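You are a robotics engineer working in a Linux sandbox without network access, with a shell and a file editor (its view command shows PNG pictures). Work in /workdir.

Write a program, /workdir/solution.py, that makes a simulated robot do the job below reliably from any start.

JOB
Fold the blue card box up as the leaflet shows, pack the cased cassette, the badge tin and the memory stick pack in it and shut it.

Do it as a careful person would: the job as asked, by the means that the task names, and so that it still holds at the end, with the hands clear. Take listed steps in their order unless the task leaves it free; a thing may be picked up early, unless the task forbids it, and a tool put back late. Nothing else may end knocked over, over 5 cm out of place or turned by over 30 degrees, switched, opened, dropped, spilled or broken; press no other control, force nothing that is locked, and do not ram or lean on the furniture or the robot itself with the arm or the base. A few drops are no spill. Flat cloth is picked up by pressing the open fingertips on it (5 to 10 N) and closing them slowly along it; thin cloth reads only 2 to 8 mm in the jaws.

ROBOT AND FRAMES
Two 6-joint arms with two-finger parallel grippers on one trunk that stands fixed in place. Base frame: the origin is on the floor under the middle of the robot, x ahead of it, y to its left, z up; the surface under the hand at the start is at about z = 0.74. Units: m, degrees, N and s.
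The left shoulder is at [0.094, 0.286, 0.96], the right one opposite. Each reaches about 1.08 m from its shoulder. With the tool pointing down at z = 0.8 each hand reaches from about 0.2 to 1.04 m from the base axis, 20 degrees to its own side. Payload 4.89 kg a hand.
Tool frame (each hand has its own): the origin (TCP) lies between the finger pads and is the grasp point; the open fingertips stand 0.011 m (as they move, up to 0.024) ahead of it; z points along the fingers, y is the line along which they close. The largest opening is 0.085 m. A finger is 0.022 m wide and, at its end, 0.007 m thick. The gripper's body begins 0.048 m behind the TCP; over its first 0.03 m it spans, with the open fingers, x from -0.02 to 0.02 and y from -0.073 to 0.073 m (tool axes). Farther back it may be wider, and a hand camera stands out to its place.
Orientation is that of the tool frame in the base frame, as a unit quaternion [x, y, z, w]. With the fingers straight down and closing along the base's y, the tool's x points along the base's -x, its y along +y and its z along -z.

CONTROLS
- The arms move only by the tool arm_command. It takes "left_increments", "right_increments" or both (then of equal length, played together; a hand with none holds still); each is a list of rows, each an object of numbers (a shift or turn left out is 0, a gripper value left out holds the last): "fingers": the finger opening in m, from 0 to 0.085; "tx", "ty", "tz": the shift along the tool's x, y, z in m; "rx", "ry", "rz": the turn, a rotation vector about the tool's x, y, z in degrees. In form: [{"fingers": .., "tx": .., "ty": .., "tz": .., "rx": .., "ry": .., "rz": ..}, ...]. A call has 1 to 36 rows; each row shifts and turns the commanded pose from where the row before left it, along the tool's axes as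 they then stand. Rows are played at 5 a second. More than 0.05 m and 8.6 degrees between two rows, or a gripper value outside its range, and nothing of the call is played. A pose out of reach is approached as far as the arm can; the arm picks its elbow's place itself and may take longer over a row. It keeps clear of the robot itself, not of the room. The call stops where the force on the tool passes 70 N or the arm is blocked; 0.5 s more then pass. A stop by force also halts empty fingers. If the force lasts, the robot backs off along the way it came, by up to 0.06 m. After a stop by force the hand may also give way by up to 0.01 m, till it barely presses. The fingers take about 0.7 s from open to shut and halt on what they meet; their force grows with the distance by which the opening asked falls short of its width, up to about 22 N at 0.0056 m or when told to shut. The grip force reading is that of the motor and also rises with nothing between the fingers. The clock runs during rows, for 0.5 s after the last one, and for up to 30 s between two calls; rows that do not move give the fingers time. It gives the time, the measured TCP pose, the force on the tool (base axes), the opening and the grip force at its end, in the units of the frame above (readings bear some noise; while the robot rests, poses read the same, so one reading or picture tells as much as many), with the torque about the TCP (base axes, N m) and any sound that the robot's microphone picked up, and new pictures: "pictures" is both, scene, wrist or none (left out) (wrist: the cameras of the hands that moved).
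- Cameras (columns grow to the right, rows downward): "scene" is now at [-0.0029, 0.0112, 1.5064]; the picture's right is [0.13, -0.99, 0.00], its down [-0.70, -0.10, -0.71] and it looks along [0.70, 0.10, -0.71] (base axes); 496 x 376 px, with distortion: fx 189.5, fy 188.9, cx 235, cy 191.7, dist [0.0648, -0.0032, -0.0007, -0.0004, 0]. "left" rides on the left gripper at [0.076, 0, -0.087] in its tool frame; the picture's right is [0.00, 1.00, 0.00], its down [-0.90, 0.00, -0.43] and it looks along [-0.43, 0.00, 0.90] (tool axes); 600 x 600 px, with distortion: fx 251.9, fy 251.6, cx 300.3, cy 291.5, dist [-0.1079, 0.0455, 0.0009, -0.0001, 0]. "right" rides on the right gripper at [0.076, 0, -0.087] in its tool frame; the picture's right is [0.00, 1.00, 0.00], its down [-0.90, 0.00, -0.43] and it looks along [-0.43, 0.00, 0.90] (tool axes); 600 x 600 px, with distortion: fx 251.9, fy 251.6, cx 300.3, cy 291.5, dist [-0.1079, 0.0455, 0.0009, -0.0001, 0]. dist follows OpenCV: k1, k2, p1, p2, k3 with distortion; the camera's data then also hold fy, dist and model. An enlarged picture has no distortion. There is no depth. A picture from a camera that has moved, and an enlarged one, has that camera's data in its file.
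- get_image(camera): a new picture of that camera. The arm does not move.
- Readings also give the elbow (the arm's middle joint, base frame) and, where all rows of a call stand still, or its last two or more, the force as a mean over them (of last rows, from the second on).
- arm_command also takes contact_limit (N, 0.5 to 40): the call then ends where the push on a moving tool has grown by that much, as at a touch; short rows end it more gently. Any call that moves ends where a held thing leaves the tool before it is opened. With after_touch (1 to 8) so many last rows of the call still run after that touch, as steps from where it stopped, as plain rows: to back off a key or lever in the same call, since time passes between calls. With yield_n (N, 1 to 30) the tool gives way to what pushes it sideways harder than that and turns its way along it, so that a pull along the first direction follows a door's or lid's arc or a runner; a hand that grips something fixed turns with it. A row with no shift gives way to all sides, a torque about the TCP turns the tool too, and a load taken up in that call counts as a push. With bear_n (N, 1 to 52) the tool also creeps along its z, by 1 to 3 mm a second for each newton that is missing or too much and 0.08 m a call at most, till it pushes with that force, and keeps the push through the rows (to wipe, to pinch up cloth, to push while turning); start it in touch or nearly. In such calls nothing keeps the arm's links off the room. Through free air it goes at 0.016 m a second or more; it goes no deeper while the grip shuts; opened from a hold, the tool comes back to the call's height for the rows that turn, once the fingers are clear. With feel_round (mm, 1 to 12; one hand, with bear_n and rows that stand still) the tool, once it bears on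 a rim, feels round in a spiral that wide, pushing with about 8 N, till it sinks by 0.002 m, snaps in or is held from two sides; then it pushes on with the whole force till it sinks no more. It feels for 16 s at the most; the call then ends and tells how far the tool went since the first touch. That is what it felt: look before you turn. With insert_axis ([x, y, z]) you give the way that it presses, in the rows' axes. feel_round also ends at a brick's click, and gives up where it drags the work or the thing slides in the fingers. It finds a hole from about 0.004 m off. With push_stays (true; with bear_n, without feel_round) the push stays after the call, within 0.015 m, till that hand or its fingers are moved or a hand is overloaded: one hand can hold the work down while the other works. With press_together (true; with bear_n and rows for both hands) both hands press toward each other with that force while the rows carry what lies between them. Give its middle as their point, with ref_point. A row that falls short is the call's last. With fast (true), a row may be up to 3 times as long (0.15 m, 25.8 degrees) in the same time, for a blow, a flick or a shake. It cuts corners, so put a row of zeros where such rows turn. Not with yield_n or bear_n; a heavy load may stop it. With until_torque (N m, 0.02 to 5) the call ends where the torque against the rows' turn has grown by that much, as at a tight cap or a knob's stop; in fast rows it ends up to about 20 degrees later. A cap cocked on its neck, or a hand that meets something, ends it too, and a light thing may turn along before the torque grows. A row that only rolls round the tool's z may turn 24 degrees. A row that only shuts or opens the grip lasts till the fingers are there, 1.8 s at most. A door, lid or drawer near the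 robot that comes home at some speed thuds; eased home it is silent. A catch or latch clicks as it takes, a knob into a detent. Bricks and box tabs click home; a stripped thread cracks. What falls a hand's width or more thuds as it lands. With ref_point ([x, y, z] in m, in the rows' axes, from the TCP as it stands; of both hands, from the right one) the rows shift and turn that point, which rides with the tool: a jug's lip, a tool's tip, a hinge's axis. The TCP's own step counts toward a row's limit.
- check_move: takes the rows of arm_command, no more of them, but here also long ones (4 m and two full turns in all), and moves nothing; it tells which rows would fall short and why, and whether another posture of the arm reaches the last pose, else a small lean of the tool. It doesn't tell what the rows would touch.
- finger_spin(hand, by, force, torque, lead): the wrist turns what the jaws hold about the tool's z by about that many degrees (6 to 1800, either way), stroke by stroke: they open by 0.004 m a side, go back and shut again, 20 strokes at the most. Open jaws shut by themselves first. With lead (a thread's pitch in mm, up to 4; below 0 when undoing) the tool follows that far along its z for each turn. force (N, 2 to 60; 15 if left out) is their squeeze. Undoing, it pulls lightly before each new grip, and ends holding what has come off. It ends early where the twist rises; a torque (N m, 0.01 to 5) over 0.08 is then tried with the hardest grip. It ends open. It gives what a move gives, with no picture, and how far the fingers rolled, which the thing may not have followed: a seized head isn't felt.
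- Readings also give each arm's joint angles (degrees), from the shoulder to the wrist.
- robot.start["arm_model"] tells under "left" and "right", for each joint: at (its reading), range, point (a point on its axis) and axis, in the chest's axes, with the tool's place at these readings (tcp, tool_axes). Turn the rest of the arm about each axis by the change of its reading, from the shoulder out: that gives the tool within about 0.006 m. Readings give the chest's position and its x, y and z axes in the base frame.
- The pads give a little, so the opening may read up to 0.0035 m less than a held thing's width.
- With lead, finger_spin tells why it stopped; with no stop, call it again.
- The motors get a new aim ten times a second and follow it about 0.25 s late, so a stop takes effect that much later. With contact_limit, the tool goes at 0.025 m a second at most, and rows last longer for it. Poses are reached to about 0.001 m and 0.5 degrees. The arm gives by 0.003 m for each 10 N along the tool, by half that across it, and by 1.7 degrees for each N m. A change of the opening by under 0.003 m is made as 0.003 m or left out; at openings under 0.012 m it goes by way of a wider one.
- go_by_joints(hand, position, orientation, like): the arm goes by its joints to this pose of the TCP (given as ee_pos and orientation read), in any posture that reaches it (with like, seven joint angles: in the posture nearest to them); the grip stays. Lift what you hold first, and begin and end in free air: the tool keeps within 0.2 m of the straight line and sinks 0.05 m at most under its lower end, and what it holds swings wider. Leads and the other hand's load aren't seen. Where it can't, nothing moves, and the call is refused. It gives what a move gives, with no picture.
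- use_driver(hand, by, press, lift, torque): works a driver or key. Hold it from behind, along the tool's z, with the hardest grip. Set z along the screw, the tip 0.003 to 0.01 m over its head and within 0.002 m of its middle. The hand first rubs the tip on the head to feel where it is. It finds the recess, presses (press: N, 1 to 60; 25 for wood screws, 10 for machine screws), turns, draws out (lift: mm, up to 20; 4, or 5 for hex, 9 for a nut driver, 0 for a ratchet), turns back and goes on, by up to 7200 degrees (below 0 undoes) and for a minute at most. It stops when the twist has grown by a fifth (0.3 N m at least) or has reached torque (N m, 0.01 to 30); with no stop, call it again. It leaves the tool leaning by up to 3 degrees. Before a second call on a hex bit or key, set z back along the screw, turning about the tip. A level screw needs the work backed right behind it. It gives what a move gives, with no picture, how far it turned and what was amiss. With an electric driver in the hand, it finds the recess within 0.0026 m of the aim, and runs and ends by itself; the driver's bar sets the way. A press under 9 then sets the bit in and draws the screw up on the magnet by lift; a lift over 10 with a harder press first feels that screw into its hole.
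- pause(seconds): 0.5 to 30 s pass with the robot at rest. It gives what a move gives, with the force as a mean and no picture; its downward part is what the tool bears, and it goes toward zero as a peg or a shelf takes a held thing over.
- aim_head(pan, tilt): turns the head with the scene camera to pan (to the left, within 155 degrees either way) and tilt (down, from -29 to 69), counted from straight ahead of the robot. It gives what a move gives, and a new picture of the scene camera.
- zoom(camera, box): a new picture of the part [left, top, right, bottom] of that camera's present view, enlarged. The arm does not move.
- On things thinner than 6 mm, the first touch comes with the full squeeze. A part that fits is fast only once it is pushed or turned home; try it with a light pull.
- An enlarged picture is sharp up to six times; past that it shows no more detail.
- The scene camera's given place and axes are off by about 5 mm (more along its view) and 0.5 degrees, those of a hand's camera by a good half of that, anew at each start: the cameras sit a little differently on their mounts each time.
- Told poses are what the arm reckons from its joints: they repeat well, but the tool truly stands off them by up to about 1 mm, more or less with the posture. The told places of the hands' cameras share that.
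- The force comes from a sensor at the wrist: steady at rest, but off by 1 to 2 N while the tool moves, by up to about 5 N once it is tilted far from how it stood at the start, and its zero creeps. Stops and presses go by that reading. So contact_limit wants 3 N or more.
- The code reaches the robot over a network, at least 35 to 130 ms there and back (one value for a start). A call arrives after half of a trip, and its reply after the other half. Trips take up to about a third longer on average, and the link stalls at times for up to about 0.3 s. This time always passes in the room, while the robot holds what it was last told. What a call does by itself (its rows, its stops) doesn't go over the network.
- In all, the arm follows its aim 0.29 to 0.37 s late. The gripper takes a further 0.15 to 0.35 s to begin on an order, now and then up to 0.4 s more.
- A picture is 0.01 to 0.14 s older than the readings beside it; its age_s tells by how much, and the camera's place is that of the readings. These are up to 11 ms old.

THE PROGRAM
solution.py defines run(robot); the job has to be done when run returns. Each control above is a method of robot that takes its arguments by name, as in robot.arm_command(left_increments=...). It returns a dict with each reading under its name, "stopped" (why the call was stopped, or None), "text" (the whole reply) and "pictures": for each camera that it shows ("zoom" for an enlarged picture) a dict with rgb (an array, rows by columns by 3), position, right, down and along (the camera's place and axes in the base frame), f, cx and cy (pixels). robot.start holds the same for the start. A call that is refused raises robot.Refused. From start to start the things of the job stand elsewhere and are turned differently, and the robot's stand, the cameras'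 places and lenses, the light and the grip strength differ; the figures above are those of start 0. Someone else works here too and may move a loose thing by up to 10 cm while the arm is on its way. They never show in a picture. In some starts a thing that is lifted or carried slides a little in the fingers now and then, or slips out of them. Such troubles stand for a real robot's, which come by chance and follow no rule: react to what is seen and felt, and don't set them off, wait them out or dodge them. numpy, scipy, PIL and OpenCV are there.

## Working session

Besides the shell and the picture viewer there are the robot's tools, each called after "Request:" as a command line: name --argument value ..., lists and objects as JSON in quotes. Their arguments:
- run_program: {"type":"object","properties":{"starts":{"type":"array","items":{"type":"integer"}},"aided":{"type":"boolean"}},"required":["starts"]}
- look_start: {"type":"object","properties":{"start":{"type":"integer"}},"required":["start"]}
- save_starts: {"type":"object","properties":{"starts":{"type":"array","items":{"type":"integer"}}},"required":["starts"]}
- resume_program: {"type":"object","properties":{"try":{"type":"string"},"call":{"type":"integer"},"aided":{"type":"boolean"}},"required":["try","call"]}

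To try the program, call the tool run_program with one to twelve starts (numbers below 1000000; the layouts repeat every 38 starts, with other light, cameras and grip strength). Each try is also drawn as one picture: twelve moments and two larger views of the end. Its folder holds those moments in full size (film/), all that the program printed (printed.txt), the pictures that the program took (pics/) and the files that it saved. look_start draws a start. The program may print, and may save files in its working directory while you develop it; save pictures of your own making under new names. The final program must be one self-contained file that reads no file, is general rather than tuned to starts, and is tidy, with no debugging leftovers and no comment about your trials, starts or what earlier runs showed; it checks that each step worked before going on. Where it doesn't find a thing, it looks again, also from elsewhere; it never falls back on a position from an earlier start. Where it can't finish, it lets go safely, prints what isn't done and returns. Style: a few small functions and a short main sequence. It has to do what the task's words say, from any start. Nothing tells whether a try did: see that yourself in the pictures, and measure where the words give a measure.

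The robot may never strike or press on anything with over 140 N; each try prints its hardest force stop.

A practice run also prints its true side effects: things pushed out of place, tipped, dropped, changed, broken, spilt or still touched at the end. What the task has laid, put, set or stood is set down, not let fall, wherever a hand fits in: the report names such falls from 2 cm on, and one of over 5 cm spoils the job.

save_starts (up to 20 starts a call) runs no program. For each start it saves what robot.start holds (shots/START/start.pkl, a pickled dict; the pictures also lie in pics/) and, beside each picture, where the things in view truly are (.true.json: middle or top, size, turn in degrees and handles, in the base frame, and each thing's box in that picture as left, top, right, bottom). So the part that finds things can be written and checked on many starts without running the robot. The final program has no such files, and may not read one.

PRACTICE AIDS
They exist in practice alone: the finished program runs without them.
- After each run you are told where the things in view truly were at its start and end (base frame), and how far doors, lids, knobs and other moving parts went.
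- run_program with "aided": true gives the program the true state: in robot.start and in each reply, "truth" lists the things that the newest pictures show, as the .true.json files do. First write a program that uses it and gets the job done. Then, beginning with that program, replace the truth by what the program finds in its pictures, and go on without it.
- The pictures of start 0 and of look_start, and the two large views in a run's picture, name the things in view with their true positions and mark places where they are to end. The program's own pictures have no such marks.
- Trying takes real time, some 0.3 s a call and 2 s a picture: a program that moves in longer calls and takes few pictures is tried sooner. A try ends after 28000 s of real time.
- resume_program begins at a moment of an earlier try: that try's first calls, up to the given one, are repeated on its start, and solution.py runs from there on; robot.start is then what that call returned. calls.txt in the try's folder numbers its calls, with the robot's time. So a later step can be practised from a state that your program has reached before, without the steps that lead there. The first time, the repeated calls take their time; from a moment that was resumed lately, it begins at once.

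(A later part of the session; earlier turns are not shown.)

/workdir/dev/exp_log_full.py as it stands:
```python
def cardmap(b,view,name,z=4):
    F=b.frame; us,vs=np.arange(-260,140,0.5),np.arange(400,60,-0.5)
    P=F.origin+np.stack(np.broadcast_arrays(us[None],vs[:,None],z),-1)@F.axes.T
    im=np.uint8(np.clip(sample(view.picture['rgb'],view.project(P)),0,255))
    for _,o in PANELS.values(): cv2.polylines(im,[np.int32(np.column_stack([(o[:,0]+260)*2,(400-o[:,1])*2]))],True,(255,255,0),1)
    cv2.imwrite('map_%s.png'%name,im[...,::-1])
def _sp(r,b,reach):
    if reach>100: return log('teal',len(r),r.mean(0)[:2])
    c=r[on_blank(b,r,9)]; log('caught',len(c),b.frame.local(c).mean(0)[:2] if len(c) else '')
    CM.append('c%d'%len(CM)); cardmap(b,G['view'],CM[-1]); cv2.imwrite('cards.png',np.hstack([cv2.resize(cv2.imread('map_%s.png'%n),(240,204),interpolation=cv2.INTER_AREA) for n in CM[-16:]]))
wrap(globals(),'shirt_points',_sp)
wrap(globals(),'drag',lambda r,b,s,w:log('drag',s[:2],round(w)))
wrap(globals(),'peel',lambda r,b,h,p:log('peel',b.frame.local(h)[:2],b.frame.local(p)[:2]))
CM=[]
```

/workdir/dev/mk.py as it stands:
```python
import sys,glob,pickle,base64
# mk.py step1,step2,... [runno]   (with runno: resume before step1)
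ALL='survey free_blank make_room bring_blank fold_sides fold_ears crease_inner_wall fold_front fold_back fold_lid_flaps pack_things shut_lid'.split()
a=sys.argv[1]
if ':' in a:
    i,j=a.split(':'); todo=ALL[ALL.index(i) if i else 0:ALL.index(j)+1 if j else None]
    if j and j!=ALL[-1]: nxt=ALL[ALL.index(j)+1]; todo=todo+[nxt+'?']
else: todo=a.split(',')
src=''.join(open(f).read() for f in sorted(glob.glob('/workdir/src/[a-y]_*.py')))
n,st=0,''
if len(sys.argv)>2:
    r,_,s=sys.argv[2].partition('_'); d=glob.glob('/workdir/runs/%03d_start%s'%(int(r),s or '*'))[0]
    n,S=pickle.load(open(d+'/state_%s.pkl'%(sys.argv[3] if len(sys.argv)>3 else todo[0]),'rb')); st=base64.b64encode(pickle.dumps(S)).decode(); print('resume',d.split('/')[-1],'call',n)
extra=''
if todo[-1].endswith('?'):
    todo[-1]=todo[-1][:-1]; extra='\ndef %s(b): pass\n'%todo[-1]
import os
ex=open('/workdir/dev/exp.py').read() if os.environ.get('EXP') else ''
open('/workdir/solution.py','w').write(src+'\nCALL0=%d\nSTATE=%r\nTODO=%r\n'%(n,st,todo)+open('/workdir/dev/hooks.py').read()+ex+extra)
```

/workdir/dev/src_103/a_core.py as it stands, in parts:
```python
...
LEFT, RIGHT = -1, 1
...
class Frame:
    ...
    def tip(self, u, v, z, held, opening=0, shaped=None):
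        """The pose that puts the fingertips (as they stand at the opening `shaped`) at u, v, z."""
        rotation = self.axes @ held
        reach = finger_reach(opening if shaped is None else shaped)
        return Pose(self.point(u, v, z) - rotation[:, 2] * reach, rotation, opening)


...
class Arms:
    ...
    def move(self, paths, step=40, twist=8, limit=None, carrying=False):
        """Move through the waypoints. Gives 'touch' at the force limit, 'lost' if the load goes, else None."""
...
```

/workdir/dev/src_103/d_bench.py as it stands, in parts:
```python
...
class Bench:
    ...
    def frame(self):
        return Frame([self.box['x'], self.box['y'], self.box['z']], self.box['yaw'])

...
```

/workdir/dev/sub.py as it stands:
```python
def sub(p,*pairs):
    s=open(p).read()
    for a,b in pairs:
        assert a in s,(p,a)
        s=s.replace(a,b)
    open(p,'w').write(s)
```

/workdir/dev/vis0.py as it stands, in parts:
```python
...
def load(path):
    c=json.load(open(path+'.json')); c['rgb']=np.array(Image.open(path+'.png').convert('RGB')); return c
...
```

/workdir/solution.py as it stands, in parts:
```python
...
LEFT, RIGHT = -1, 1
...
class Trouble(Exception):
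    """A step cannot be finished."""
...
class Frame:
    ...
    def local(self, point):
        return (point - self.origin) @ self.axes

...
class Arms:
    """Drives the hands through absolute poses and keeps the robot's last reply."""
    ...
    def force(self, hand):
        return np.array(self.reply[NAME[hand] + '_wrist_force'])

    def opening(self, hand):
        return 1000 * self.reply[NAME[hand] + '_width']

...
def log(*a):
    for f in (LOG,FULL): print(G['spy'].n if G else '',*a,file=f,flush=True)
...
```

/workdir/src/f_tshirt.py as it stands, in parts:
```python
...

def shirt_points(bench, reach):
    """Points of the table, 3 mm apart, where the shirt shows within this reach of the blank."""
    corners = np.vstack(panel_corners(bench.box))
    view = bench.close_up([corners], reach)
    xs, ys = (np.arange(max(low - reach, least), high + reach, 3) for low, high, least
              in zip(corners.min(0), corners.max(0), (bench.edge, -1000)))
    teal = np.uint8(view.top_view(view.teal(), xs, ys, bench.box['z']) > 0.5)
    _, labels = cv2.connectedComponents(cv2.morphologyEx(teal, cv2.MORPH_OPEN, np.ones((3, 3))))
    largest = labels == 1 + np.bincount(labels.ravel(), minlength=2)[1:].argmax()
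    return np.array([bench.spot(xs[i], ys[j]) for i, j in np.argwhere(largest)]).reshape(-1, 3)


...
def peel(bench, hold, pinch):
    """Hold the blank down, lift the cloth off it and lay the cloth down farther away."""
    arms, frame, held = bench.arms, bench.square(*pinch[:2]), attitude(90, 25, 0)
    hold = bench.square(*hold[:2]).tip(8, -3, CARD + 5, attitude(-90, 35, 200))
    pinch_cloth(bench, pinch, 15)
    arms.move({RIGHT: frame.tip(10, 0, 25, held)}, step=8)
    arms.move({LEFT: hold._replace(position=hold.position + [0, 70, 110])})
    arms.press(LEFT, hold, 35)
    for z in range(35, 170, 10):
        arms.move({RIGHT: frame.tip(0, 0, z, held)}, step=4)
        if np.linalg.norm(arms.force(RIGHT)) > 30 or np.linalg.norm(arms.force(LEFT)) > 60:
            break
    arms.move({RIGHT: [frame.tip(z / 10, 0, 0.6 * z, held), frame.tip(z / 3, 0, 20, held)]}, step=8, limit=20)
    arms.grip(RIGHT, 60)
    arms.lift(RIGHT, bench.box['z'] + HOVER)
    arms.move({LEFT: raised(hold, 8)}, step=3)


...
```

View /tmp/s22.png

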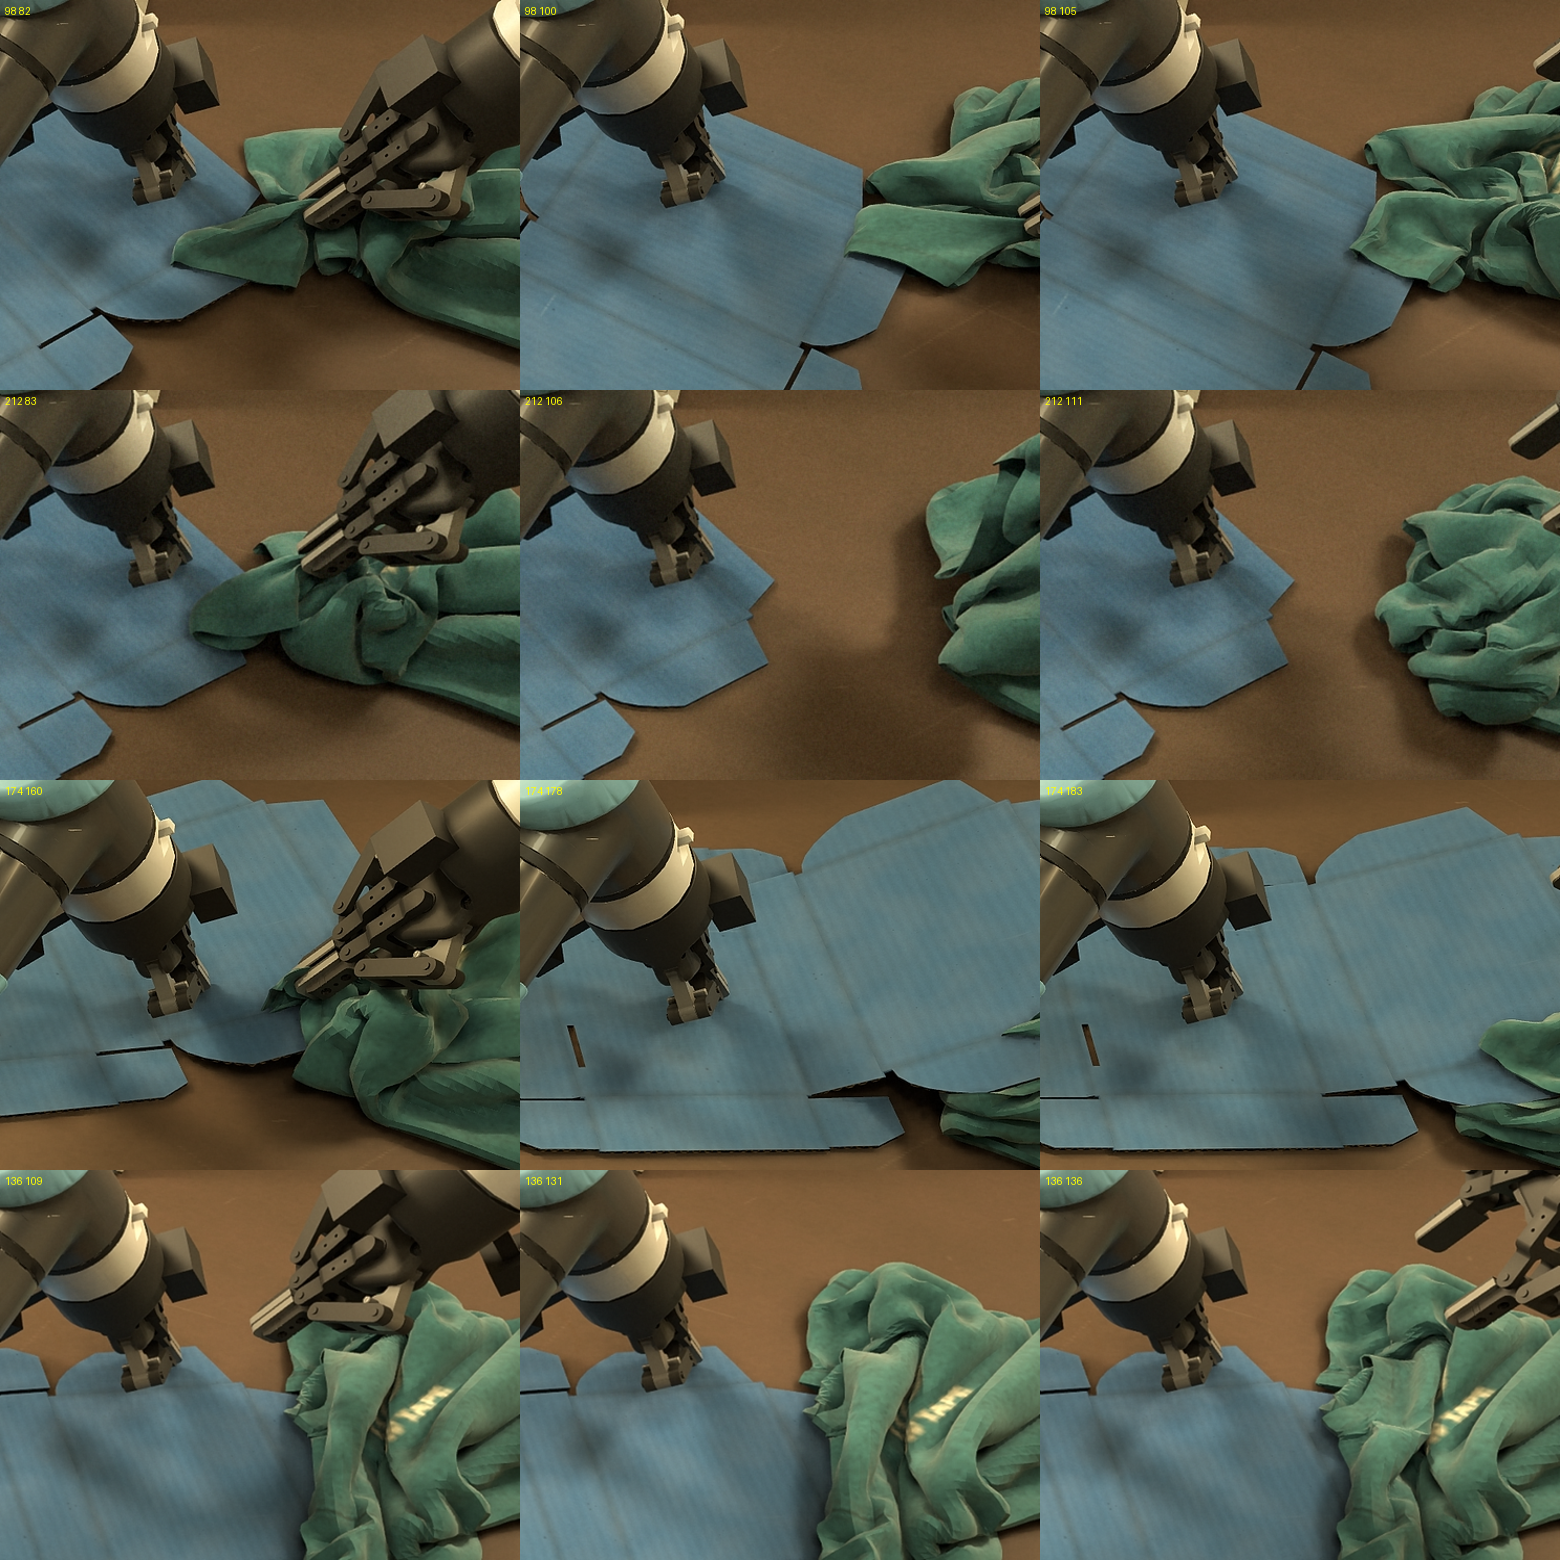

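```bash
cd /workdir; python3 - <<'E'
import sys; sys.path.insert(0,'dev')
from sub import sub
sub('src/f_tshirt.py',('''    for z in range(35, 170, 10):
        arms.move({RIGHT: frame.tip(0, 0, z, held)}, step=4)
''','''    for u, z in PEEL_PATH:
        arms.move({RIGHT: frame.tip(u, 0, z, held)}, step=4)
'''),('''    arms.move({RIGHT: [frame.tip(z / 10, 0, 0.6 * z, held), frame.tip(z / 3, 0, 20, held)]}, step=8, limit=20)
''','''    arms.move({RIGHT: frame.tip(0.7 * u, 0, 25, held)}, step=8, limit=20)
'''),('''def shirt_points(''','''PEEL_PATH = [(u, 25 + u) for u in range(12, 170, 8)]


def shirt_points('''))
E
ls shots | tr '\n' ' '
```

```text
0 1 10 11 12 123 127 13 136 14 15 16 17 174 18 19 2 212 22 3 38 39 4 40 41 42 43 44 45 46 47 48 49 5 50 51 52 53 54 55 56 57 6 60 7 8 85 89 9 98 
```

Request:
save_starts --starts '[9,47,85,10,48,86,13,51,89]'

```text
shots/9: start.pkl, pics/000_scene.true.json, pics/000_right.true.json, pics/000_left.true.json
shots/47: start.pkl, pics/000_scene.true.json, pics/000_right.true.json, pics/000_left.true.json
shots/85: start.pkl, pics/000_scene.true.json, pics/000_right.true.json, pics/000_left.true.json
shots/10: start.pkl, pics/000_scene.true.json, pics/000_right.true.json, pics/000_left.true.json
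shots/48: start.pkl, pics/000_scene.true.json, pics/000_right.true.json, pics/000_left.true.json
shots/86: start.pkl, pics/000_scene.true.json, pics/000_right.true.json, pics/000_left.true.json
shots/13: start.pkl, pics/000_scene.true.json, pics/000_right.true.json, pics/000_left.true.json
shots/51: start.pkl, pics/000_scene.true.json, pics/000_right.true.json, pics/000_left.true.json
shots/89: start.pkl, pics/000_scene.true.json, pics/000_right.true.json, pics/000_left.true.json
```

```bash
cd /workdir; cp dev/exp_log_full.py dev/exp.py; python3 - <<'E'
import pickle
m={}
for v,ss in (('F',(9,10,13,22)),('G',(47,48,51,60)),('H',(85,86,89,98))):
    for s in ss:
        p=pickle.load(open(f'shots/{s}/start.pkl','rb'))['pictures']['scene']; k=round(float(p['f']),1); assert k not in m,(k,s); m[k]=v
print(m)
open('dev/exp.py','a').write('VAR=%r\n'%m+'''
PATHS={'F':[(u, 25 + u) for u in range(12, 170, 8)],
       'G':[(u, 25 + 2*u) for u in range(5, 101, 5)]+[(u,225) for u in (115,130,145,160)],
       'H':[(0,z) for z in range(35,140,10)]+[(u,135+u/2) for u in range(12,170,13)]}
NP=[0]; _peel=peel; _mv=Arms.move
def _mv2(a,*x,**k):
    r=_mv(a,*x,**k)
    if G.get('tr') is not None and k.get('step')==4: G['tr'].append('%.0f/%.0f/w%.0f'%(np.linalg.norm(a.force(RIGHT)),np.linalg.norm(a.force(LEFT)),a.opening(RIGHT)))
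    return r
Arms.move=_mv2
def peel(bench,hold,pinch):
    global PEEL_PATH
    NP[0]+=1
    if NP[0]>3: raise Trouble('enough')
    v=VAR[round(float(bench.robot.start['pictures']['scene']['f']),1)]; PEEL_PATH=PATHS[v]; G['tr']=[]
    log('variant',v,'hold',bench.frame.local(hold)[:2],'pinch',bench.frame.local(pinch)[:2],'base',pinch[:2])
    try: _peel(bench,hold,pinch)
    finally: log(' '.join(G['tr'])); G['tr']=None
''')
E
EXP=1 python3 dev/mk.py survey,free_blank; python3 -m py_compile solution.py
```

```text
{233.0: 'F', 254.8: 'F', 222.7: 'F', 182.2: 'F', 205.2: 'G', 198.0: 'G', 239.1: 'G', 182.8: 'G', 189.2: 'H', 256.9: 'H', 255.3: 'H', 255.1: 'H'}
```

Request:
run_program --starts '[9,10,13,22,47,48,51,60,85,86,89,98]' --aided true

```text
start 9: the program ran to its end; ended at 431 s after 217 calls; force stops 0; side effects: none; picture: runs/107_start9/film.png
truly, at the start (base frame, m): blue card box middle [0.646, -0.172, 0.742], turned 162.0 degrees; cased cassette middle [0.687, 0.114, 0.775], turned -18.0 degrees; blue card box inside top [0.645, -0.174, 0.744], turned 162.0 degrees; badge tin middle [0.476, 0.132, 0.749], turned -93.0 degrees; memory stick pack middle [0.803, 0.103, 0.748], turned 52.0 degrees; cover nut middle [0.654, 0.39, 0.855], turned -90.0 degrees; head cover middle [0.654, 0.39, 0.827], turned -90.0 degrees; tape echo mix knob middle [0.6, 0.306, 0.778], turned to 135.0 degrees (shut 0.0, open 270.0); tape echo repeat knob middle [0.6, 0.348, 0.778], turned to 135.0 degrees (shut 0.0, open 270.0); tape echo time knob middle [0.6, 0.39, 0.778], turned to 135.0 degrees (shut 0.0, open 270.0); tape echo middle [0.689, 0.39, 0.8], turned -90.0 degrees; blue card box left back ear middle [0.727, -0.303, 0.743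], turned to -0.0 degrees (shut 90.0, open 0.0); blue card box back wall middle [0.614, -0.266, 0.743], turned to 0.1 degrees (shut 90.0, open 0.0); blue card box left lid wing middle [0.687, -0.393, 0.743], turned to -0.0 degrees (shut 90.0, open 0.0); blue card box lid middle [0.585, -0.356, 0.743], turned to -0.0 degrees (shut 90.0, open 0.0); blue card box left side middle [0.759, -0.21, 0.743], turned to -0.0 degrees (shut 90.0, open 0.0)
truly, at the end (base frame, m): blue card box middle [0.652, -0.132, 0.742], turned 167.0 degrees; cased cassette middle [0.49, 0.417, 0.775], turned 0.0 degrees; blue card box inside top [0.652, -0.134, 0.743], turned 167.0 degrees; badge tin middle [0.489, 0.328, 0.749], turned -93.0 degrees; memory stick pack middle [0.49, 0.235, 0.748], turned 0.0 degrees; blue card box right lid wing middle [0.501, -0.298, 0.742], turned to 1.4 degrees (shut 90.0, open 0.0); cover nut middle [0.654, 0.39, 0.855], turned -90.0 degrees; tape echo time knob middle [0.6, 0.39, 0.778], turned to 135.0 degrees (shut 0.0, open 270.0); cracked pinch roller middle [0.59, 0.58, 0.747], turned -90.0 degrees; head cover middle [0.654, 0.39, 0.827], turned -90.0 degrees; blue card box lid flap middle [0.587, -0.407, 0.742], turned to 1.2 degrees (shut 90.0, open 0.0); tape echo repeat knob middle [0.6, 0.348, 0.778], turned to 135.0 degrees (shut 0.0, open 270.0); tape echo mix knob middle [0.6, 0.306, 0.778], turned to 135.0 degrees (shut 0.0, open 270.0)
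truly, parts that move: tape echo mix knob turns from 0 (shut) to 270 (open) degrees: 135 at the start, 135 to 135 on the way, 135 at the end; tape echo repeat knob turns from 0 (shut) to 270 (open) degrees: 135 at the start, 135 to 135 on the way, 135 at the end; tape echo time knob turns from 0 (shut) to 270 (open) degrees: 135 at the start, 135 to 135 on the way, 135 at the end; blue card box left back ear turns from 90 (shut) to 0 (open) degrees: -0 at the start, -0 to 0.6 on the way, 0.5 at the end; blue card box back wall turns from 90 (shut) to 0 (open) degrees: 0.1 at the start, -1 to 10.3 on the way, 0.5 at the end; blue card box left lid wing turns from 90 (shut) to 0 (open) degrees: -0 at the start, -0 to 1.7 on the way, 0.3 at the end; blue card box lid turns from 90 (shut) to 0 (open) degrees: -0 at the start, -16.2 to 0.2 on the way, -0.9 at the end; blue card box left side turns from 90 (shut) to 0 (open) degrees: -0 at the start, -0 to 0.5 on the way, 0.4 at the end

start 10: the program ran to its end; ended at 318 s after 163 calls; force stops 0; side effects: none; picture: runs/107_start10/film.png
truly, at the start (base frame, m): blue card box middle [0.644, -0.154, 0.742], turned -171.0 degrees; cased cassette middle [0.753, 0.019, 0.775], turned -26.0 degrees; blue card box inside top [0.644, -0.156, 0.743], turned -171.0 degrees; badge tin middle [0.546, 0.116, 0.749], turned -11.0 degrees; memory stick pack middle [0.674, 0.127, 0.748], turned -12.0 degrees; cover nut middle [0.654, 0.34, 0.855], turned -90.0 degrees; head cover middle [0.654, 0.34, 0.827], turned -90.0 degrees; tape echo mix knob middle [0.6, 0.256, 0.778], turned to 135.0 degrees (shut 0.0, open 270.0); tape echo repeat knob middle [0.6, 0.298, 0.778], turned to 135.0 degrees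 (shut 0.0, open 270.0); blue card box back wall middle [0.659, -0.252, 0.742], turned to 0.3 degrees (shut 90.0, open 0.0); tape echo time knob middle [0.6, 0.34, 0.778], turned to 135.0 degrees (shut 0.0, open 270.0); blue card box lid middle [0.673, -0.345, 0.743], turned to 0.8 degrees (shut 90.0, open 0.0); blue card box right back ear middle [0.541, -0.27, 0.742], turned to 0.0 degrees (shut 90.0, open 0.0); blue card box right lid wing middle [0.566, -0.365, 0.743], turned to -0.0 degrees (shut 90.0, open 0.0); tape echo middle [0.689, 0.34, 0.8], turned -90.0 degrees; blue card box left back ear middle [0.776, -0.234, 0.742], turned to 0.0 degrees (shut 90.0, open 0.0)
truly, at the end (base frame, m): blue card box middle [0.6, -0.085, 0.742], turned -163.0 degrees; cased cassette middle [0.492, 0.427, 0.775], turned -1.0 degrees; blue card box inside top [0.6, -0.086, 0.743], turned -163.0 degrees; badge tin middle [0.489, 0.335, 0.749], turned -11.0 degrees; memory stick pack middle [0.491, 0.246, 0.748], turned 0.0 degrees; cracked pinch roller middle [0.59, 0.53, 0.747], turned -90.0 degrees; cover nut middle [0.654, 0.34, 0.855], turned -90.0 degrees; tape echo time knob middle [0.6, 0.34, 0.778], turned to 135.0 degrees (shut 0.0, open 270.0); head cover middle [0.654, 0.34, 0.827], turned -90.0 degrees; blue card box right lid wing middle [0.552, -0.304, 0.742], turned to 0.3 degrees (shut 90.0, open 0.0)
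truly, parts that move: tape echo mix knob turns from 0 (shut) to 270 (open) degrees: 135 at the start, 135 to 135 on the way, 135 at the end; tape echo repeat knob turns from 0 (shut) to 270 (open) degrees: 135 at the start, 135 to 135 on the way, 135 at the end; blue card box back wall turns from 90 (shut) to 0 (open) degrees: 0.3 at the start, -0.8 to 1.9 on the way, -0.1 at the end; tape echo time knob turns from 0 (shut) to 270 (open) degrees: 135 at the start, 135 to 135 on the way, 135 at the end; blue card box lid turns from 90 (shut) to 0 (open) degrees: 0.8 at the start, 0 to 2.4 on the way, 0.1 at the end; blue card box right back ear turns from 90 (shut) to 0 (open) degrees: 0 at the start, 0 to 0.5 on the way, 0.4 at the end; blue card box right lid wing turns from 90 (shut) to 0 (open) degrees: -0 at the start, -0 to 0.3 on the way, 0.3 at the end; blue card box left back ear turns from 90 (shut) to 0 (open) degrees: 0 at the start, 0 to 0.7 on the way, 0.7 at the end

start 13: the program ran to its end; ended at 288 s after 146 calls; force stops 1, the hardest at 70 N; side effects: merch tee was pushed out of place; picture: runs/107_start13/film.png
truly, at the start (base frame, m): blue card box middle [0.71, -0.218, 0.742], turned 168.0 degrees; cased cassette middle [0.746, 0.009, 0.775], turned 5.0 degrees; blue card box inside top [0.71, -0.22, 0.743], turned 168.0 degrees; badge tin middle [0.646, 0.147, 0.749], turned -53.0 degrees; memory stick pack middle [0.881, 0.025, 0.748], turned -119.0 degrees; cover nut middle [0.704, 0.34, 0.855], turned -90.0 degrees; head cover middle [0.704, 0.34, 0.827], turned -90.0 degrees; tape echo mix knob middle [0.65, 0.256, 0.778], turned to 135.0 degrees (shut 0.0, open 270.0); blue card box right lid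 wing middle [0.564, -0.388, 0.743], turned to -0.0 degrees (shut 90.0, open 0.0); blue card box right back ear middle [0.574, -0.29, 0.742], turned to -0.0 degrees (shut 90.0, open 0.0); tape echo repeat knob middle [0.65, 0.298, 0.778], turned to 135.0 degrees (shut 0.0, open 270.0); blue card box lid middle [0.671, -0.407, 0.743], turned to 0.3 degrees (shut 90.0, open 0.0); tape echo time knob middle [0.65, 0.34, 0.778], turned to 135.0 degrees (shut 0.0, open 270.0); blue card box back wall middle [0.69, -0.315, 0.742], turned to 0.4 degrees (shut 90.0, open 0.0); blue card box right side middle [0.593, -0.194, 0.742], turned to -0.0 degrees (shut 90.0, open 0.0); tape echo middle [0.739, 0.34, 0.8], turned -90.0 degrees
truly, at the end (base frame, m): blue card box middle [0.447, -0.817, 0.741], turned -165.0 degrees; cased cassette middle [0.542, 0.381, 0.775], turned 0.0 degrees; blue card box inside top [0.447, -0.818, 0.742], turned -165.0 degrees; badge tin middle [0.54, 0.29, 0.749], turned -53.0 degrees; memory stick pack middle [0.542, 0.2, 0.748], turned 180.0 degrees; blue card box inner wall middle [0.408, -0.671, 0.74], turned to 0.1 degrees (shut 90.0, open 0.0); blue card box wall top middle [0.415, -0.696, 0.74], turned to 0.1 degrees (shut 90.0, open 0.0); blue card box front wall middle [0.421, -0.721, 0.74], turned to -0.0 degrees (shut 90.0, open 0.0); blue card box right front ear middle [0.306, -0.749, 0.737], turned to -0.1 degrees (shut 90.0, open 0.0); blue card box left front ear middle [0.536, -0.688, 0.744], turned to -0.0 degrees (shut 90.0, open 0.0)
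truly, parts that move: tape echo mix knob turns from 0 (shut) to 270 (open) degrees: 135 at the start, 135 to 135 on the way, 135 at the end; blue card box right lid wing turns from 90 (shut) to 0 (open) degrees: -0 at the start, -0 to 1.4 on the way, 1.4 at the end; blue card box right back ear turns from 90 (shut) to 0 (open) degrees: -0 at the start, -0 to 0.7 on the way, 0.7 at the end; tape echo repeat knob turns from 0 (shut) to 270 (open) degrees: 135 at the start, 135 to 135 on the way, 135 at the end; blue card box lid turns from 90 (shut) to 0 (open) degrees: 0.3 at the start, -0.8 to 1.1 on the way, 1.1 at the end; tape echo time knob turns from 0 (shut) to 270 (open) degrees: 135 at the start, 135 to 135 on the way, 135 at the end; blue card box back wall turns from 90 (shut) to 0 (open) degrees: 0.4 at the start, -0.1 to 1 on the way, 1 at the end; blue card box right side turns from 90 (shut) to 0 (open) degrees: -0 at the start, -0 to 1.7 on the way, 1.3 at the end
Looking again, because an arm was stopped: stopped in row 1 (left hand): the force on the tool passed its limit at 70 N (the readings are from after the stop); the commanded pose is now the measured one.
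FAILED in free_blank Trouble('the box is not to be seen in the shape that it should have')

start 22: the program ran to its end; ended at 412 s after 219 calls; force stops 0; side effects: none; picture: runs/107_start22/film.png
truly, at the start (base frame, m): blue card box middle [0.59, -0.187, 0.742], turned -140.0 degrees; cased cassette middle [0.691, 0.06, 0.775], turned 18.0 degrees; blue card box inside top [0.591, -0.188, 0.744], turned -140.0 degrees; badge tin middle [0.462, 0.175, 0.749], turned 89.0 degrees; memory stick pack middle [0.57, 0.089, 0.748], turned -94.0 degrees; cover nut middle [0.654, 0.39, 0.855], turned -90.0 degrees; tape echo mix knob middle [0.6, 0.306, 0.778], turned to 135.0 degrees (shut 0.0, open 270.0); head cover middle [0.654, 0.39, 0.827], turned -90.0 degrees; blue card box right side middle [0.498, -0.263, 0.743], turned to -0.0 degrees (shut 90.0, open 0.0); tape echo repeat knob middle [0.6, 0.348, 0.778], turned to 135.0 degrees (shut 0.0, open 270.0); blue card box right front ear middle [0.433, -0.184, 0.743], turned to -0.0 degrees (shut 90.0, open 0.0); blue card box front wall middle [0.527, -0.11, 0.742], turned to 0.0 degrees (shut 90.0, open 0.0); blue card box right back ear middle [0.561, -0.338, 0.743], turned to -0.0 degrees (shut 90.0, open 0.0); blue card box wall top middle [0.51, -0.09, 0.742], turned to 0.0 degrees (shut 90.0, open 0.0); tape echo time knob middle [0.6, 0.39, 0.778], turned to 135.0 degrees (shut 0.0, open 270.0); blue card box back wall middle [0.653, -0.263, 0.743], turned to 0.2 degrees (shut 90.0, open 0.0)
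truly, at the end (base frame, m): blue card box middle [0.504, -0.144, 0.742], turned -136.0 degrees; cased cassette middle [0.491, 0.399, 0.775], turned 0.0 degrees; blue card box inside top [0.505, -0.145, 0.743], turned -136.0 degrees; badge tin middle [0.491, 0.311, 0.749], turned 89.0 degrees; memory stick pack middle [0.495, 0.221, 0.748], turned 0.0 degrees; blue card box right back ear middle [0.486, -0.297, 0.742], turned to 0.3 degrees (shut 90.0, open 0.0); cover nut middle [0.654, 0.39, 0.855], turned -90.0 degrees; tape echo time knob middle [0.6, 0.39, 0.778], turned to 135.0 degrees (shut 0.0, open 270.0); blue card box right lid wing middle [0.56, -0.361, 0.742], turned to 1.2 degrees (shut 90.0, open 0.0); blue card box right side middle [0.417, -0.226, 0.742], turned to 0.5 degrees (shut 90.0, open 0.0); cracked pinch roller middle [0.59, 0.58, 0.747], turned -90.0 degrees; head cover middle [0.654, 0.39, 0.827], turned -90.0 degrees; tape echo repeat knob middle [0.6, 0.348, 0.778], turned to 135.0 degrees (shut 0.0, open 270.0)
truly, parts that move: tape echo mix knob turns from 0 (shut) to 270 (open) degrees: 135 at the start, 135 to 135 on the way, 135 at the end; blue card box right side turns from 90 (shut) to 0 (open) degrees: -0 at the start, -0 to 0.6 on the way, 0.5 at the end; tape echo repeat knob turns from 0 (shut) to 270 (open) degrees: 135 at the start, 135 to 135 on the way, 135 at the end; blue card box right front ear turns from 90 (shut) to 0 (open) degrees: -0 at the start, -0 to 0.2 on the way, 0.1 at the end; blue card box front wall turns from 90 (shut) to 0 (open) degrees: 0 at the start, 0 to 0.9 on the way, 0.2 at the end; blue card box right back ear turns from 90 (shut) to 0 (open) degrees: -0 at the start, -0 to 0.5 on the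 way, 0.3 at the end; blue card box wall top turns from 90 (shut) to 0 (open) degrees: 0 at the start, 0 to 0.1 on the way, 0.1 at the end; tape echo time knob turns from 0 (shut) to 270 (open) degrees: 135 at the start, 135 to 135 on the way, 135 at the end

start 47: the program ran to its end; ended at 328 s after 181 calls; force stops 0; side effects: merch tee was pushed out of place; picture: runs/107_start47/film.png
truly, at the start (base frame, m): blue card box middle [0.646, -0.172, 0.742], turned 162.0 degrees; cased cassette middle [0.687, 0.114, 0.775], turned -18.0 degrees; blue card box inside top [0.645, -0.174, 0.744], turned 162.0 degrees; badge tin middle [0.476, 0.132, 0.749], turned -93.0 degrees; memory stick pack middle [0.803, 0.103, 0.748], turned 52.0 degrees; cover nut middle [0.654, 0.39, 0.855], turned -90.0 degrees; head cover middle [0.654, 0.39, 0.827], turned -90.0 degrees; tape echo mix knob middle [0.6, 0.306, 0.778], turned to 135.0 degrees (shut 0.0, open 270.0); tape echo repeat knob middle [0.6, 0.348, 0.778], turned to 135.0 degrees (shut 0.0, open 270.0); tape echo middle [0.689, 0.39, 0.8], turned -90.0 degrees; tape echo time knob middle [0.6, 0.39, 0.778], turned to 135.0 degrees (shut 0.0, open 270.0); blue card box left lid wing middle [0.687, -0.393, 0.743], turned to -0.0 degrees (shut 90.0, open 0.0); teal t-shirt middle [0.674, -0.508, 0.767], its own corners (two of the hem, then the upper outer ends) [[0.62, -0.531, 0.746], [0.646, -0.484, 0.742], [0.684, -0.541, 0.741], [0.672, -0.361, 0.748]], the middle of its top edge [0.715, -0.47, 0.742], 20% lying open; blue card box lid middle [0.585, -0.356, 0.743], turned to -0.0 degrees (shut 90.0, open 0.0); blue card box left back ear middle [0.727, -0.303, 0.743], turned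 to -0.0 degrees (shut 90.0, open 0.0); blue card box back wall middle [0.614, -0.266, 0.743], turned to 0.1 degrees (shut 90.0, open 0.0)
truly, at the end (base frame, m): blue card box middle [0.642, -0.139, 0.746], turned 166.0 degrees; cased cassette middle [0.489, 0.416, 0.775], turned 0.0 degrees; blue card box inside top [0.642, -0.141, 0.747], turned 166.0 degrees; badge tin middle [0.488, 0.312, 0.749], turned -99.0 degrees; memory stick pack middle [0.49, 0.234, 0.748], turned 0.0 degrees; blue card box right lid wing middle [0.488, -0.302, 0.744], turned to 1.3 degrees (shut 90.0, open 0.0); blue card box lid flap middle [0.572, -0.413, 0.748], turned to 9.2 degrees (shut 90.0, open 0.0); cover nut middle [0.654, 0.39, 0.855], turned -90.0 degrees; tape echo time knob middle [0.6, 0.39, 0.778], turned to 135.0 degrees (shut 0.0, open 270.0); cracked pinch roller middle [0.59, 0.58, 0.747], turned -90.0 degrees; head cover middle [0.654, 0.39, 0.827], turned -90.0 degrees; tape echo mix knob middle [0.6, 0.306, 0.778], turned to 135.0 degrees (shut 0.0, open 270.0)
truly, parts that move: tape echo mix knob turns from 0 (shut) to 270 (open) degrees: 135 at the start, 135 to 135 on the way, 135 at the end; tape echo repeat knob turns from 0 (shut) to 270 (open) degrees: 135 at the start, 135 to 135 on the way, 135 at the end; tape echo time knob turns from 0 (shut) to 270 (open) degrees: 135 at the start, 135 to 135 on the way, 135 at the end; blue card box left lid wing turns from 90 (shut) to 0 (open) degrees: -0 at the start, -0.8 to 1.5 on the way, 1.4 at the end; blue card box lid turns from 90 (shut) to 0 (open) degrees: -0 at the start, -10.1 to 0.4 on the way, -1.5 at the end; blue card box left back ear turns from 90 (shut) to 0 (open) degrees: -0 at the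 start, -0 to 0.4 on the way, 0 at the end; blue card box back wall turns from 90 (shut) to 0 (open) degrees: 0.1 at the start, -1.3 to 7.6 on the way, 0 at the end; blue card box right lid wing turns from 90 (shut) to 0 (open) degrees: -0 at the start, -0 to 1.9 on the way, 1.3 at the end
FAILED in free_blank Trouble('the box is not to be seen in the shape that it should have')

start 48: the program ran to its end; ended at 322 s after 166 calls; force stops 0; side effects: none; picture: runs/107_start48/film.png
truly, at the start (base frame, m): blue card box middle [0.644, -0.154, 0.742], turned -171.0 degrees; cased cassette middle [0.753, 0.02, 0.775], turned -26.0 degrees; blue card box inside top [0.644, -0.156, 0.743], turned -171.0 degrees; badge tin middle [0.546, 0.116, 0.749], turned -11.0 degrees; memory stick pack middle [0.674, 0.127, 0.748], turned -12.0 degrees; cover nut middle [0.654, 0.34, 0.855], turned -90.0 degrees; blue card box right lid wing middle [0.566, -0.365, 0.743], turned to -0.0 degrees (shut 90.0, open 0.0); blue card box lid middle [0.673, -0.345, 0.743], turned to 0.8 degrees (shut 90.0, open 0.0); tape echo mix knob middle [0.6, 0.256, 0.778], turned to 135.0 degrees (shut 0.0, open 270.0); head cover middle [0.654, 0.34, 0.827], turned -90.0 degrees; blue card box back wall middle [0.659, -0.252, 0.742], turned to 0.3 degrees (shut 90.0, open 0.0); blue card box right back ear middle [0.541, -0.27, 0.742], turned to 0.0 degrees (shut 90.0, open 0.0); tape echo repeat knob middle [0.6, 0.298, 0.778], turned to 135.0 degrees (shut 0.0, open 270.0); blue card box lid flap middle [0.687, -0.434, 0.745], turned to -0.0 degrees (shut 90.0, open 0.0); tape echo time knob middle [0.6, 0.34, 0.778], turned to 135.0 degrees (shut 0.0, open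 270.0); blue card box left lid wing middle [0.781, -0.331, 0.743], turned to -0.0 degrees (shut 90.0, open 0.0)
truly, at the end (base frame, m): blue card box middle [0.608, -0.076, 0.742], turned -166.0 degrees; cased cassette middle [0.491, 0.425, 0.775], turned 0.0 degrees; blue card box inside top [0.609, -0.078, 0.743], turned -166.0 degrees; badge tin middle [0.49, 0.337, 0.749], turned -11.0 degrees; memory stick pack middle [0.49, 0.244, 0.748], turned 0.0 degrees; cracked pinch roller middle [0.59, 0.53, 0.747], turned -90.0 degrees; cover nut middle [0.654, 0.34, 0.855], turned -90.0 degrees; tape echo time knob middle [0.6, 0.34, 0.778], turned to 135.0 degrees (shut 0.0, open 270.0); head cover middle [0.654, 0.34, 0.827], turned -90.0 degrees; blue card box right lid wing middle [0.55, -0.293, 0.742], turned to 0.2 degrees (shut 90.0, open 0.0)
truly, parts that move: blue card box right lid wing turns from 90 (shut) to 0 (open) degrees: -0 at the start, -0 to 0.2 on the way, 0.2 at the end; blue card box lid turns from 90 (shut) to 0 (open) degrees: 0.8 at the start, 0 to 1.6 on the way, 0 at the end; tape echo mix knob turns from 0 (shut) to 270 (open) degrees: 135 at the start, 135 to 135 on the way, 135 at the end; blue card box back wall turns from 90 (shut) to 0 (open) degrees: 0.3 at the start, -0.7 to 1.9 on the way, -0 at the end; blue card box right back ear turns from 90 (shut) to 0 (open) degrees: 0 at the start, 0 to 0.5 on the way, 0.4 at the end; tape echo repeat knob turns from 0 (shut) to 270 (open) degrees: 135 at the start, 135 to 135 on the way, 135 at the end; blue card box lid flap turns from 90 (shut) to 0 (open) degrees: -0 at the start, -0 to 48.7 on the way, 21.6 at the end; tape echo time knob turns from 0 (shut) to 270 (open) degrees: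 135 at the start, 135 to 135 on the way, 135 at the end

start 51: the program ran to its end; ended at 379 s after 191 calls; force stops 0; side effects: none; picture: runs/107_start51/film.png
truly, at the start (base frame, m): blue card box middle [0.71, -0.218, 0.742], turned 168.0 degrees; cased cassette middle [0.746, 0.009, 0.775], turned 5.0 degrees; blue card box inside top [0.71, -0.22, 0.743], turned 168.0 degrees; badge tin middle [0.646, 0.147, 0.749], turned -53.0 degrees; memory stick pack middle [0.881, 0.025, 0.748], turned -119.0 degrees; blue card box back wall middle [0.69, -0.315, 0.742], turned to 0.4 degrees (shut 90.0, open 0.0); blue card box right back ear middle [0.574, -0.291, 0.742], turned to -0.0 degrees (shut 90.0, open 0.0); cover nut middle [0.704, 0.34, 0.855], turned -90.0 degrees; blue card box lid middle [0.671, -0.408, 0.743], turned to 0.3 degrees (shut 90.0, open 0.0); blue card box right side middle [0.593, -0.194, 0.742], turned to -0.0 degrees (shut 90.0, open 0.0); blue card box right lid wing middle [0.563, -0.388, 0.743], turned to -0.0 degrees (shut 90.0, open 0.0); tape echo mix knob middle [0.65, 0.256, 0.778], turned to 135.0 degrees (shut 0.0, open 270.0); head cover middle [0.704, 0.34, 0.827], turned -90.0 degrees; tape echo repeat knob middle [0.65, 0.298, 0.778], turned to 135.0 degrees (shut 0.0, open 270.0); blue card box left back ear middle [0.806, -0.339, 0.742], turned to -0.0 degrees (shut 90.0, open 0.0); tape echo time knob middle [0.65, 0.34, 0.778], turned to 135.0 degrees (shut 0.0, open 270.0)
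truly, at the end (base frame, m): blue card box middle [0.688, -0.133, 0.742], turned 173.0 degrees; cased cassette middle [0.539, 0.379, 0.775], turned 0.0 degrees; blue card box inside top [0.688, -0.134, 0.743], turned 173.0 degrees; badge tin middle [0.54, 0.29, 0.749], turned -53.0 degrees; memory stick pack middle [0.541, 0.2, 0.748], turned -180.0 degrees; blue card box right lid wing middle [0.555, -0.313, 0.742], turned to 1.4 degrees (shut 90.0, open 0.0)
truly, parts that move: blue card box back wall turns from 90 (shut) to 0 (open) degrees: 0.4 at the start, -0.2 to 4.6 on the way, 0 at the end; blue card box right back ear turns from 90 (shut) to 0 (open) degrees: -0 at the start, -0 to 0.9 on the way, 0.7 at the end; blue card box lid turns from 90 (shut) to 0 (open) degrees: 0.3 at the start, -6 to 1.4 on the way, 0 at the end; blue card box right side turns from 90 (shut) to 0 (open) degrees: -0 at the start, -0 to 1.3 on the way, 0.7 at the end; blue card box right lid wing turns from 90 (shut) to 0 (open) degrees: -0 at the start, -0 to 1.4 on the way, 1.4 at the end; tape echo mix knob turns from 0 (shut) to 270 (open) degrees: 135 at the start, 135 to 135 on the way, 135 at the end; tape echo repeat knob turns from 0 (shut) to 270 (open) degrees: 135 at the start, 135 to 135 on the way, 135 at the end; blue card box left back ear turns from 90 (shut) to 0 (open) degrees: -0 at the start, -0 to 1.2 on the way, 1.1 at the end

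start 60: the program ran to its end; ended at 322 s after 167 calls; force stops 0; side effects: none; picture: runs/107_start60/film.png
truly, at the start (base frame, m): blue card box middle [0.59, -0.187, 0.742], turned -140.0 degrees; cased cassette middle [0.691, 0.06, 0.775], turned 18.0 degrees; blue card box inside top [0.591, -0.188, 0.744], turned -140.0 degrees; badge tin middle [0.462, 0.175, 0.749], turned 89.0 degrees; memory stick pack middle [0.57, 0.089, 0.748], turned -94.0 degrees; cover nut middle [0.654, 0.39, 0.855], turned -90.0 degrees; head cover middle [0.654, 0.39, 0.827], turned -90.0 degrees; tape echo mix knob middle [0.6, 0.306, 0.778], turned to 135.0 degrees (shut 0.0, open 270.0); teal t-shirt middle [0.675, -0.508, 0.767], its own corners (two of the hem, then the upper outer ends) [[0.62, -0.531, 0.746], [0.645, -0.484, 0.742], [0.684, -0.542, 0.741], [0.672, -0.362, 0.748]], the middle of its top edge [0.714, -0.47, 0.742], 20% lying open; blue card box right lid wing middle [0.631, -0.407, 0.744], turned to 0.0 degrees (shut 90.0, open 0.0); tape echo repeat knob middle [0.6, 0.348, 0.778], turned to 135.0 degrees (shut 0.0, open 270.0); blue card box lid middle [0.713, -0.335, 0.743], turned to 0.0 degrees (shut 90.0, open 0.0); blue card box lid flap middle [0.771, -0.404, 0.744], turned to -0.0 degrees (shut 90.0, open 0.0); tape echo middle [0.689, 0.39, 0.8], turned -90.0 degrees; tape echo time knob middle [0.6, 0.39, 0.778], turned to 135.0 degrees (shut 0.0, open 270.0); blue card box right back ear middle [0.561, -0.338, 0.743], turned to -0.0 degrees (shut 90.0, open 0.0)
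truly, at the end (base frame, m): blue card box middle [0.489, -0.125, 0.742], turned -123.0 degrees; cased cassette middle [0.488, 0.402, 0.775], turned 0.0 degrees; blue card box inside top [0.49, -0.126, 0.743], turned -123.0 degrees; badge tin middle [0.489, 0.314, 0.749], turned 89.0 degrees; memory stick pack middle [0.488, 0.221, 0.748], turned 0.0 degrees; cover nut middle [0.654, 0.39, 0.855], turned -90.0 degrees; tape echo time knob middle [0.6, 0.39, 0.778], turned to 135.0 degrees (shut 0.0, open 270.0); cracked pinch roller middle [0.59, 0.58, 0.747], turned -90.0 degrees; head cover middle [0.654, 0.39, 0.827], turned -90.0 degrees; blue card box right side middle [0.424, -0.225, 0.742], turned to 0.4 degrees (shut 90.0, open 0.0); blue card box right back ear middle [0.508, -0.278, 0.742], turned to 0.9 degrees (shut 90.0, open 0.0); tape echo repeat knob middle [0.6, 0.348, 0.778], turned to 135.0 degrees (shut 0.0, open 270.0); tape echo mix knob middle [0.6, 0.306, 0.778], turned to 135.0 degrees (shut 0.0, open 270.0)
truly, parts that move: tape echo mix knob turns from 0 (shut) to 270 (open) degrees: 135 at the start, 135 to 135 on the way, 135 at the end; blue card box right lid wing turns from 90 (shut) to 0 (open) degrees: 0 at the start, -1.5 to 5 on the way, 1.5 at the end; tape echo repeat knob turns from 0 (shut) to 270 (open) degrees: 135 at the start, 135 to 135 on the way, 135 at the end; blue card box lid turns from 90 (shut) to 0 (open) degrees: 0 at the start, -16.9 to 0.9 on the way, -1.3 at the end; blue card box lid flap turns from 90 (shut) to 0 (open) degrees: -0 at the start, -0.1 to 25.5 on the way, 8.4 at the end; tape echo time knob turns from 0 (shut) to 270 (open) degrees: 135 at the start, 135 to 135 on the way, 135 at the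 end; blue card box right back ear turns from 90 (shut) to 0 (open) degrees: -0 at the start, -0 to 0.9 on the way, 0.9 at the end; blue card box right side turns from 90 (shut) to 0 (open) degrees: -0 at the start, -0 to 0.7 on the way, 0.4 at the end

start 85: the program ran to its end; ended at 378 s after 200 calls; force stops 0; side effects: none; picture: runs/107_start85/film.png
truly, at the start (base frame, m): blue card box middle [0.646, -0.173, 0.742], turned 162.0 degrees; cased cassette middle [0.687, 0.114, 0.775], turned -18.0 degrees; blue card box inside top [0.645, -0.174, 0.744], turned 162.0 degrees; badge tin middle [0.476, 0.132, 0.749], turned -93.0 degrees; memory stick pack middle [0.803, 0.102, 0.748], turned 52.0 degrees; cover nut middle [0.654, 0.39, 0.855], turned -90.0 degrees; head cover middle [0.654, 0.39, 0.827], turned -90.0 degrees; blue card box left lid wing middle [0.687, -0.393, 0.743], turned to -0.0 degrees (shut 90.0, open 0.0); teal t-shirt middle [0.674, -0.508, 0.767], its own corners (two of the hem, then the upper outer ends) [[0.62, -0.531, 0.746], [0.645, -0.484, 0.742], [0.684, -0.542, 0.741], [0.672, -0.362, 0.748]], the middle of its top edge [0.714, -0.47, 0.742], 20% lying open; tape echo mix knob middle [0.6, 0.306, 0.778], turned to 135.0 degrees (shut 0.0, open 270.0); blue card box left back ear middle [0.727, -0.304, 0.743], turned to -0.0 degrees (shut 90.0, open 0.0); tape echo repeat knob middle [0.6, 0.348, 0.778], turned to 135.0 degrees (shut 0.0, open 270.0); blue card box lid middle [0.585, -0.356, 0.743], turned to -0.0 degrees (shut 90.0, open 0.0); tape echo middle [0.689, 0.39, 0.8], turned -90.0 degrees; tape echo time knob middle [0.6, 0.39, 0.778], turned to 135.0 degrees (shut 0.0, open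 270.0); blue card box back wall middle [0.614, -0.267, 0.743], turned to 0.1 degrees (shut 90.0, open 0.0)
truly, at the end (base frame, m): blue card box middle [0.636, -0.142, 0.742], turned 167.0 degrees; cased cassette middle [0.49, 0.415, 0.775], turned 0.0 degrees; blue card box inside top [0.635, -0.143, 0.743], turned 167.0 degrees; badge tin middle [0.489, 0.325, 0.749], turned -96.0 degrees; memory stick pack middle [0.491, 0.234, 0.748], turned 0.0 degrees; blue card box right lid wing middle [0.485, -0.308, 0.742], turned to 1.1 degrees (shut 90.0, open 0.0); cover nut middle [0.654, 0.39, 0.855], turned -90.0 degrees; blue card box lid flap middle [0.572, -0.417, 0.742], turned to 0.7 degrees (shut 90.0, open 0.0); tape echo time knob middle [0.6, 0.39, 0.778], turned to 135.0 degrees (shut 0.0, open 270.0); cracked pinch roller middle [0.59, 0.58, 0.747], turned -90.0 degrees; head cover middle [0.654, 0.39, 0.827], turned -90.0 degrees; tape echo repeat knob middle [0.6, 0.348, 0.778], turned to 135.0 degrees (shut 0.0, open 270.0); tape echo mix knob middle [0.6, 0.306, 0.778], turned to 135.0 degrees (shut 0.0, open 270.0)
truly, parts that move: blue card box left lid wing turns from 90 (shut) to 0 (open) degrees: -0 at the start, -0.3 to 5.3 on the way, 0.2 at the end; tape echo mix knob turns from 0 (shut) to 270 (open) degrees: 135 at the start, 135 to 135 on the way, 135 at the end; blue card box left back ear turns from 90 (shut) to 0 (open) degrees: -0 at the start, -0 to 0.4 on the way, 0.2 at the end; tape echo repeat knob turns from 0 (shut) to 270 (open) degrees: 135 at the start, 135 to 135 on the way, 135 at the end; blue card box lid turns from 90 (shut) to 0 (open) degrees: -0 at the start, -3.5 to 0.3 on the way, 0 at the end; tape echo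 time knob turns from 0 (shut) to 270 (open) degrees: 135 at the start, 135 to 135 on the way, 135 at the end; blue card box back wall turns from 90 (shut) to 0 (open) degrees: 0.1 at the start, -0.4 to 2.6 on the way, -0 at the end; blue card box right lid wing turns from 90 (shut) to 0 (open) degrees: -0 at the start, -0 to 1.2 on the way, 1.1 at the end

start 86: the program ran to its end; ended at 476 s after 229 calls; force stops 1, the hardest at 70 N; side effects: none; picture: runs/107_start86/film.png
truly, at the start (base frame, m): blue card box middle [0.644, -0.154, 0.742], turned -171.0 degrees; cased cassette middle [0.753, 0.019, 0.775], turned -26.0 degrees; blue card box inside top [0.644, -0.156, 0.743], turned -171.0 degrees; badge tin middle [0.546, 0.116, 0.749], turned -11.0 degrees; memory stick pack middle [0.674, 0.127, 0.748], turned -12.0 degrees; cover nut middle [0.654, 0.34, 0.855], turned -90.0 degrees; head cover middle [0.654, 0.34, 0.827], turned -90.0 degrees; tape echo mix knob middle [0.6, 0.256, 0.778], turned to 135.0 degrees (shut 0.0, open 270.0); tape echo repeat knob middle [0.6, 0.298, 0.778], turned to 135.0 degrees (shut 0.0, open 270.0); tape echo time knob middle [0.6, 0.34, 0.778], turned to 135.0 degrees (shut 0.0, open 270.0); tape echo middle [0.689, 0.34, 0.8], turned -90.0 degrees; blue card box right back ear middle [0.541, -0.27, 0.742], turned to 0.0 degrees (shut 90.0, open 0.0); blue card box right lid wing middle [0.566, -0.365, 0.743], turned to -0.0 degrees (shut 90.0, open 0.0); blue card box right side middle [0.526, -0.172, 0.742], turned to -0.0 degrees (shut 90.0, open 0.0); blue card box back wall middle [0.659, -0.252, 0.742], turned to 0.3 degrees (shut 90.0, open 0.0); blue card box lid middle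 [0.673, -0.345, 0.743], turned to 0.8 degrees (shut 90.0, open 0.0)
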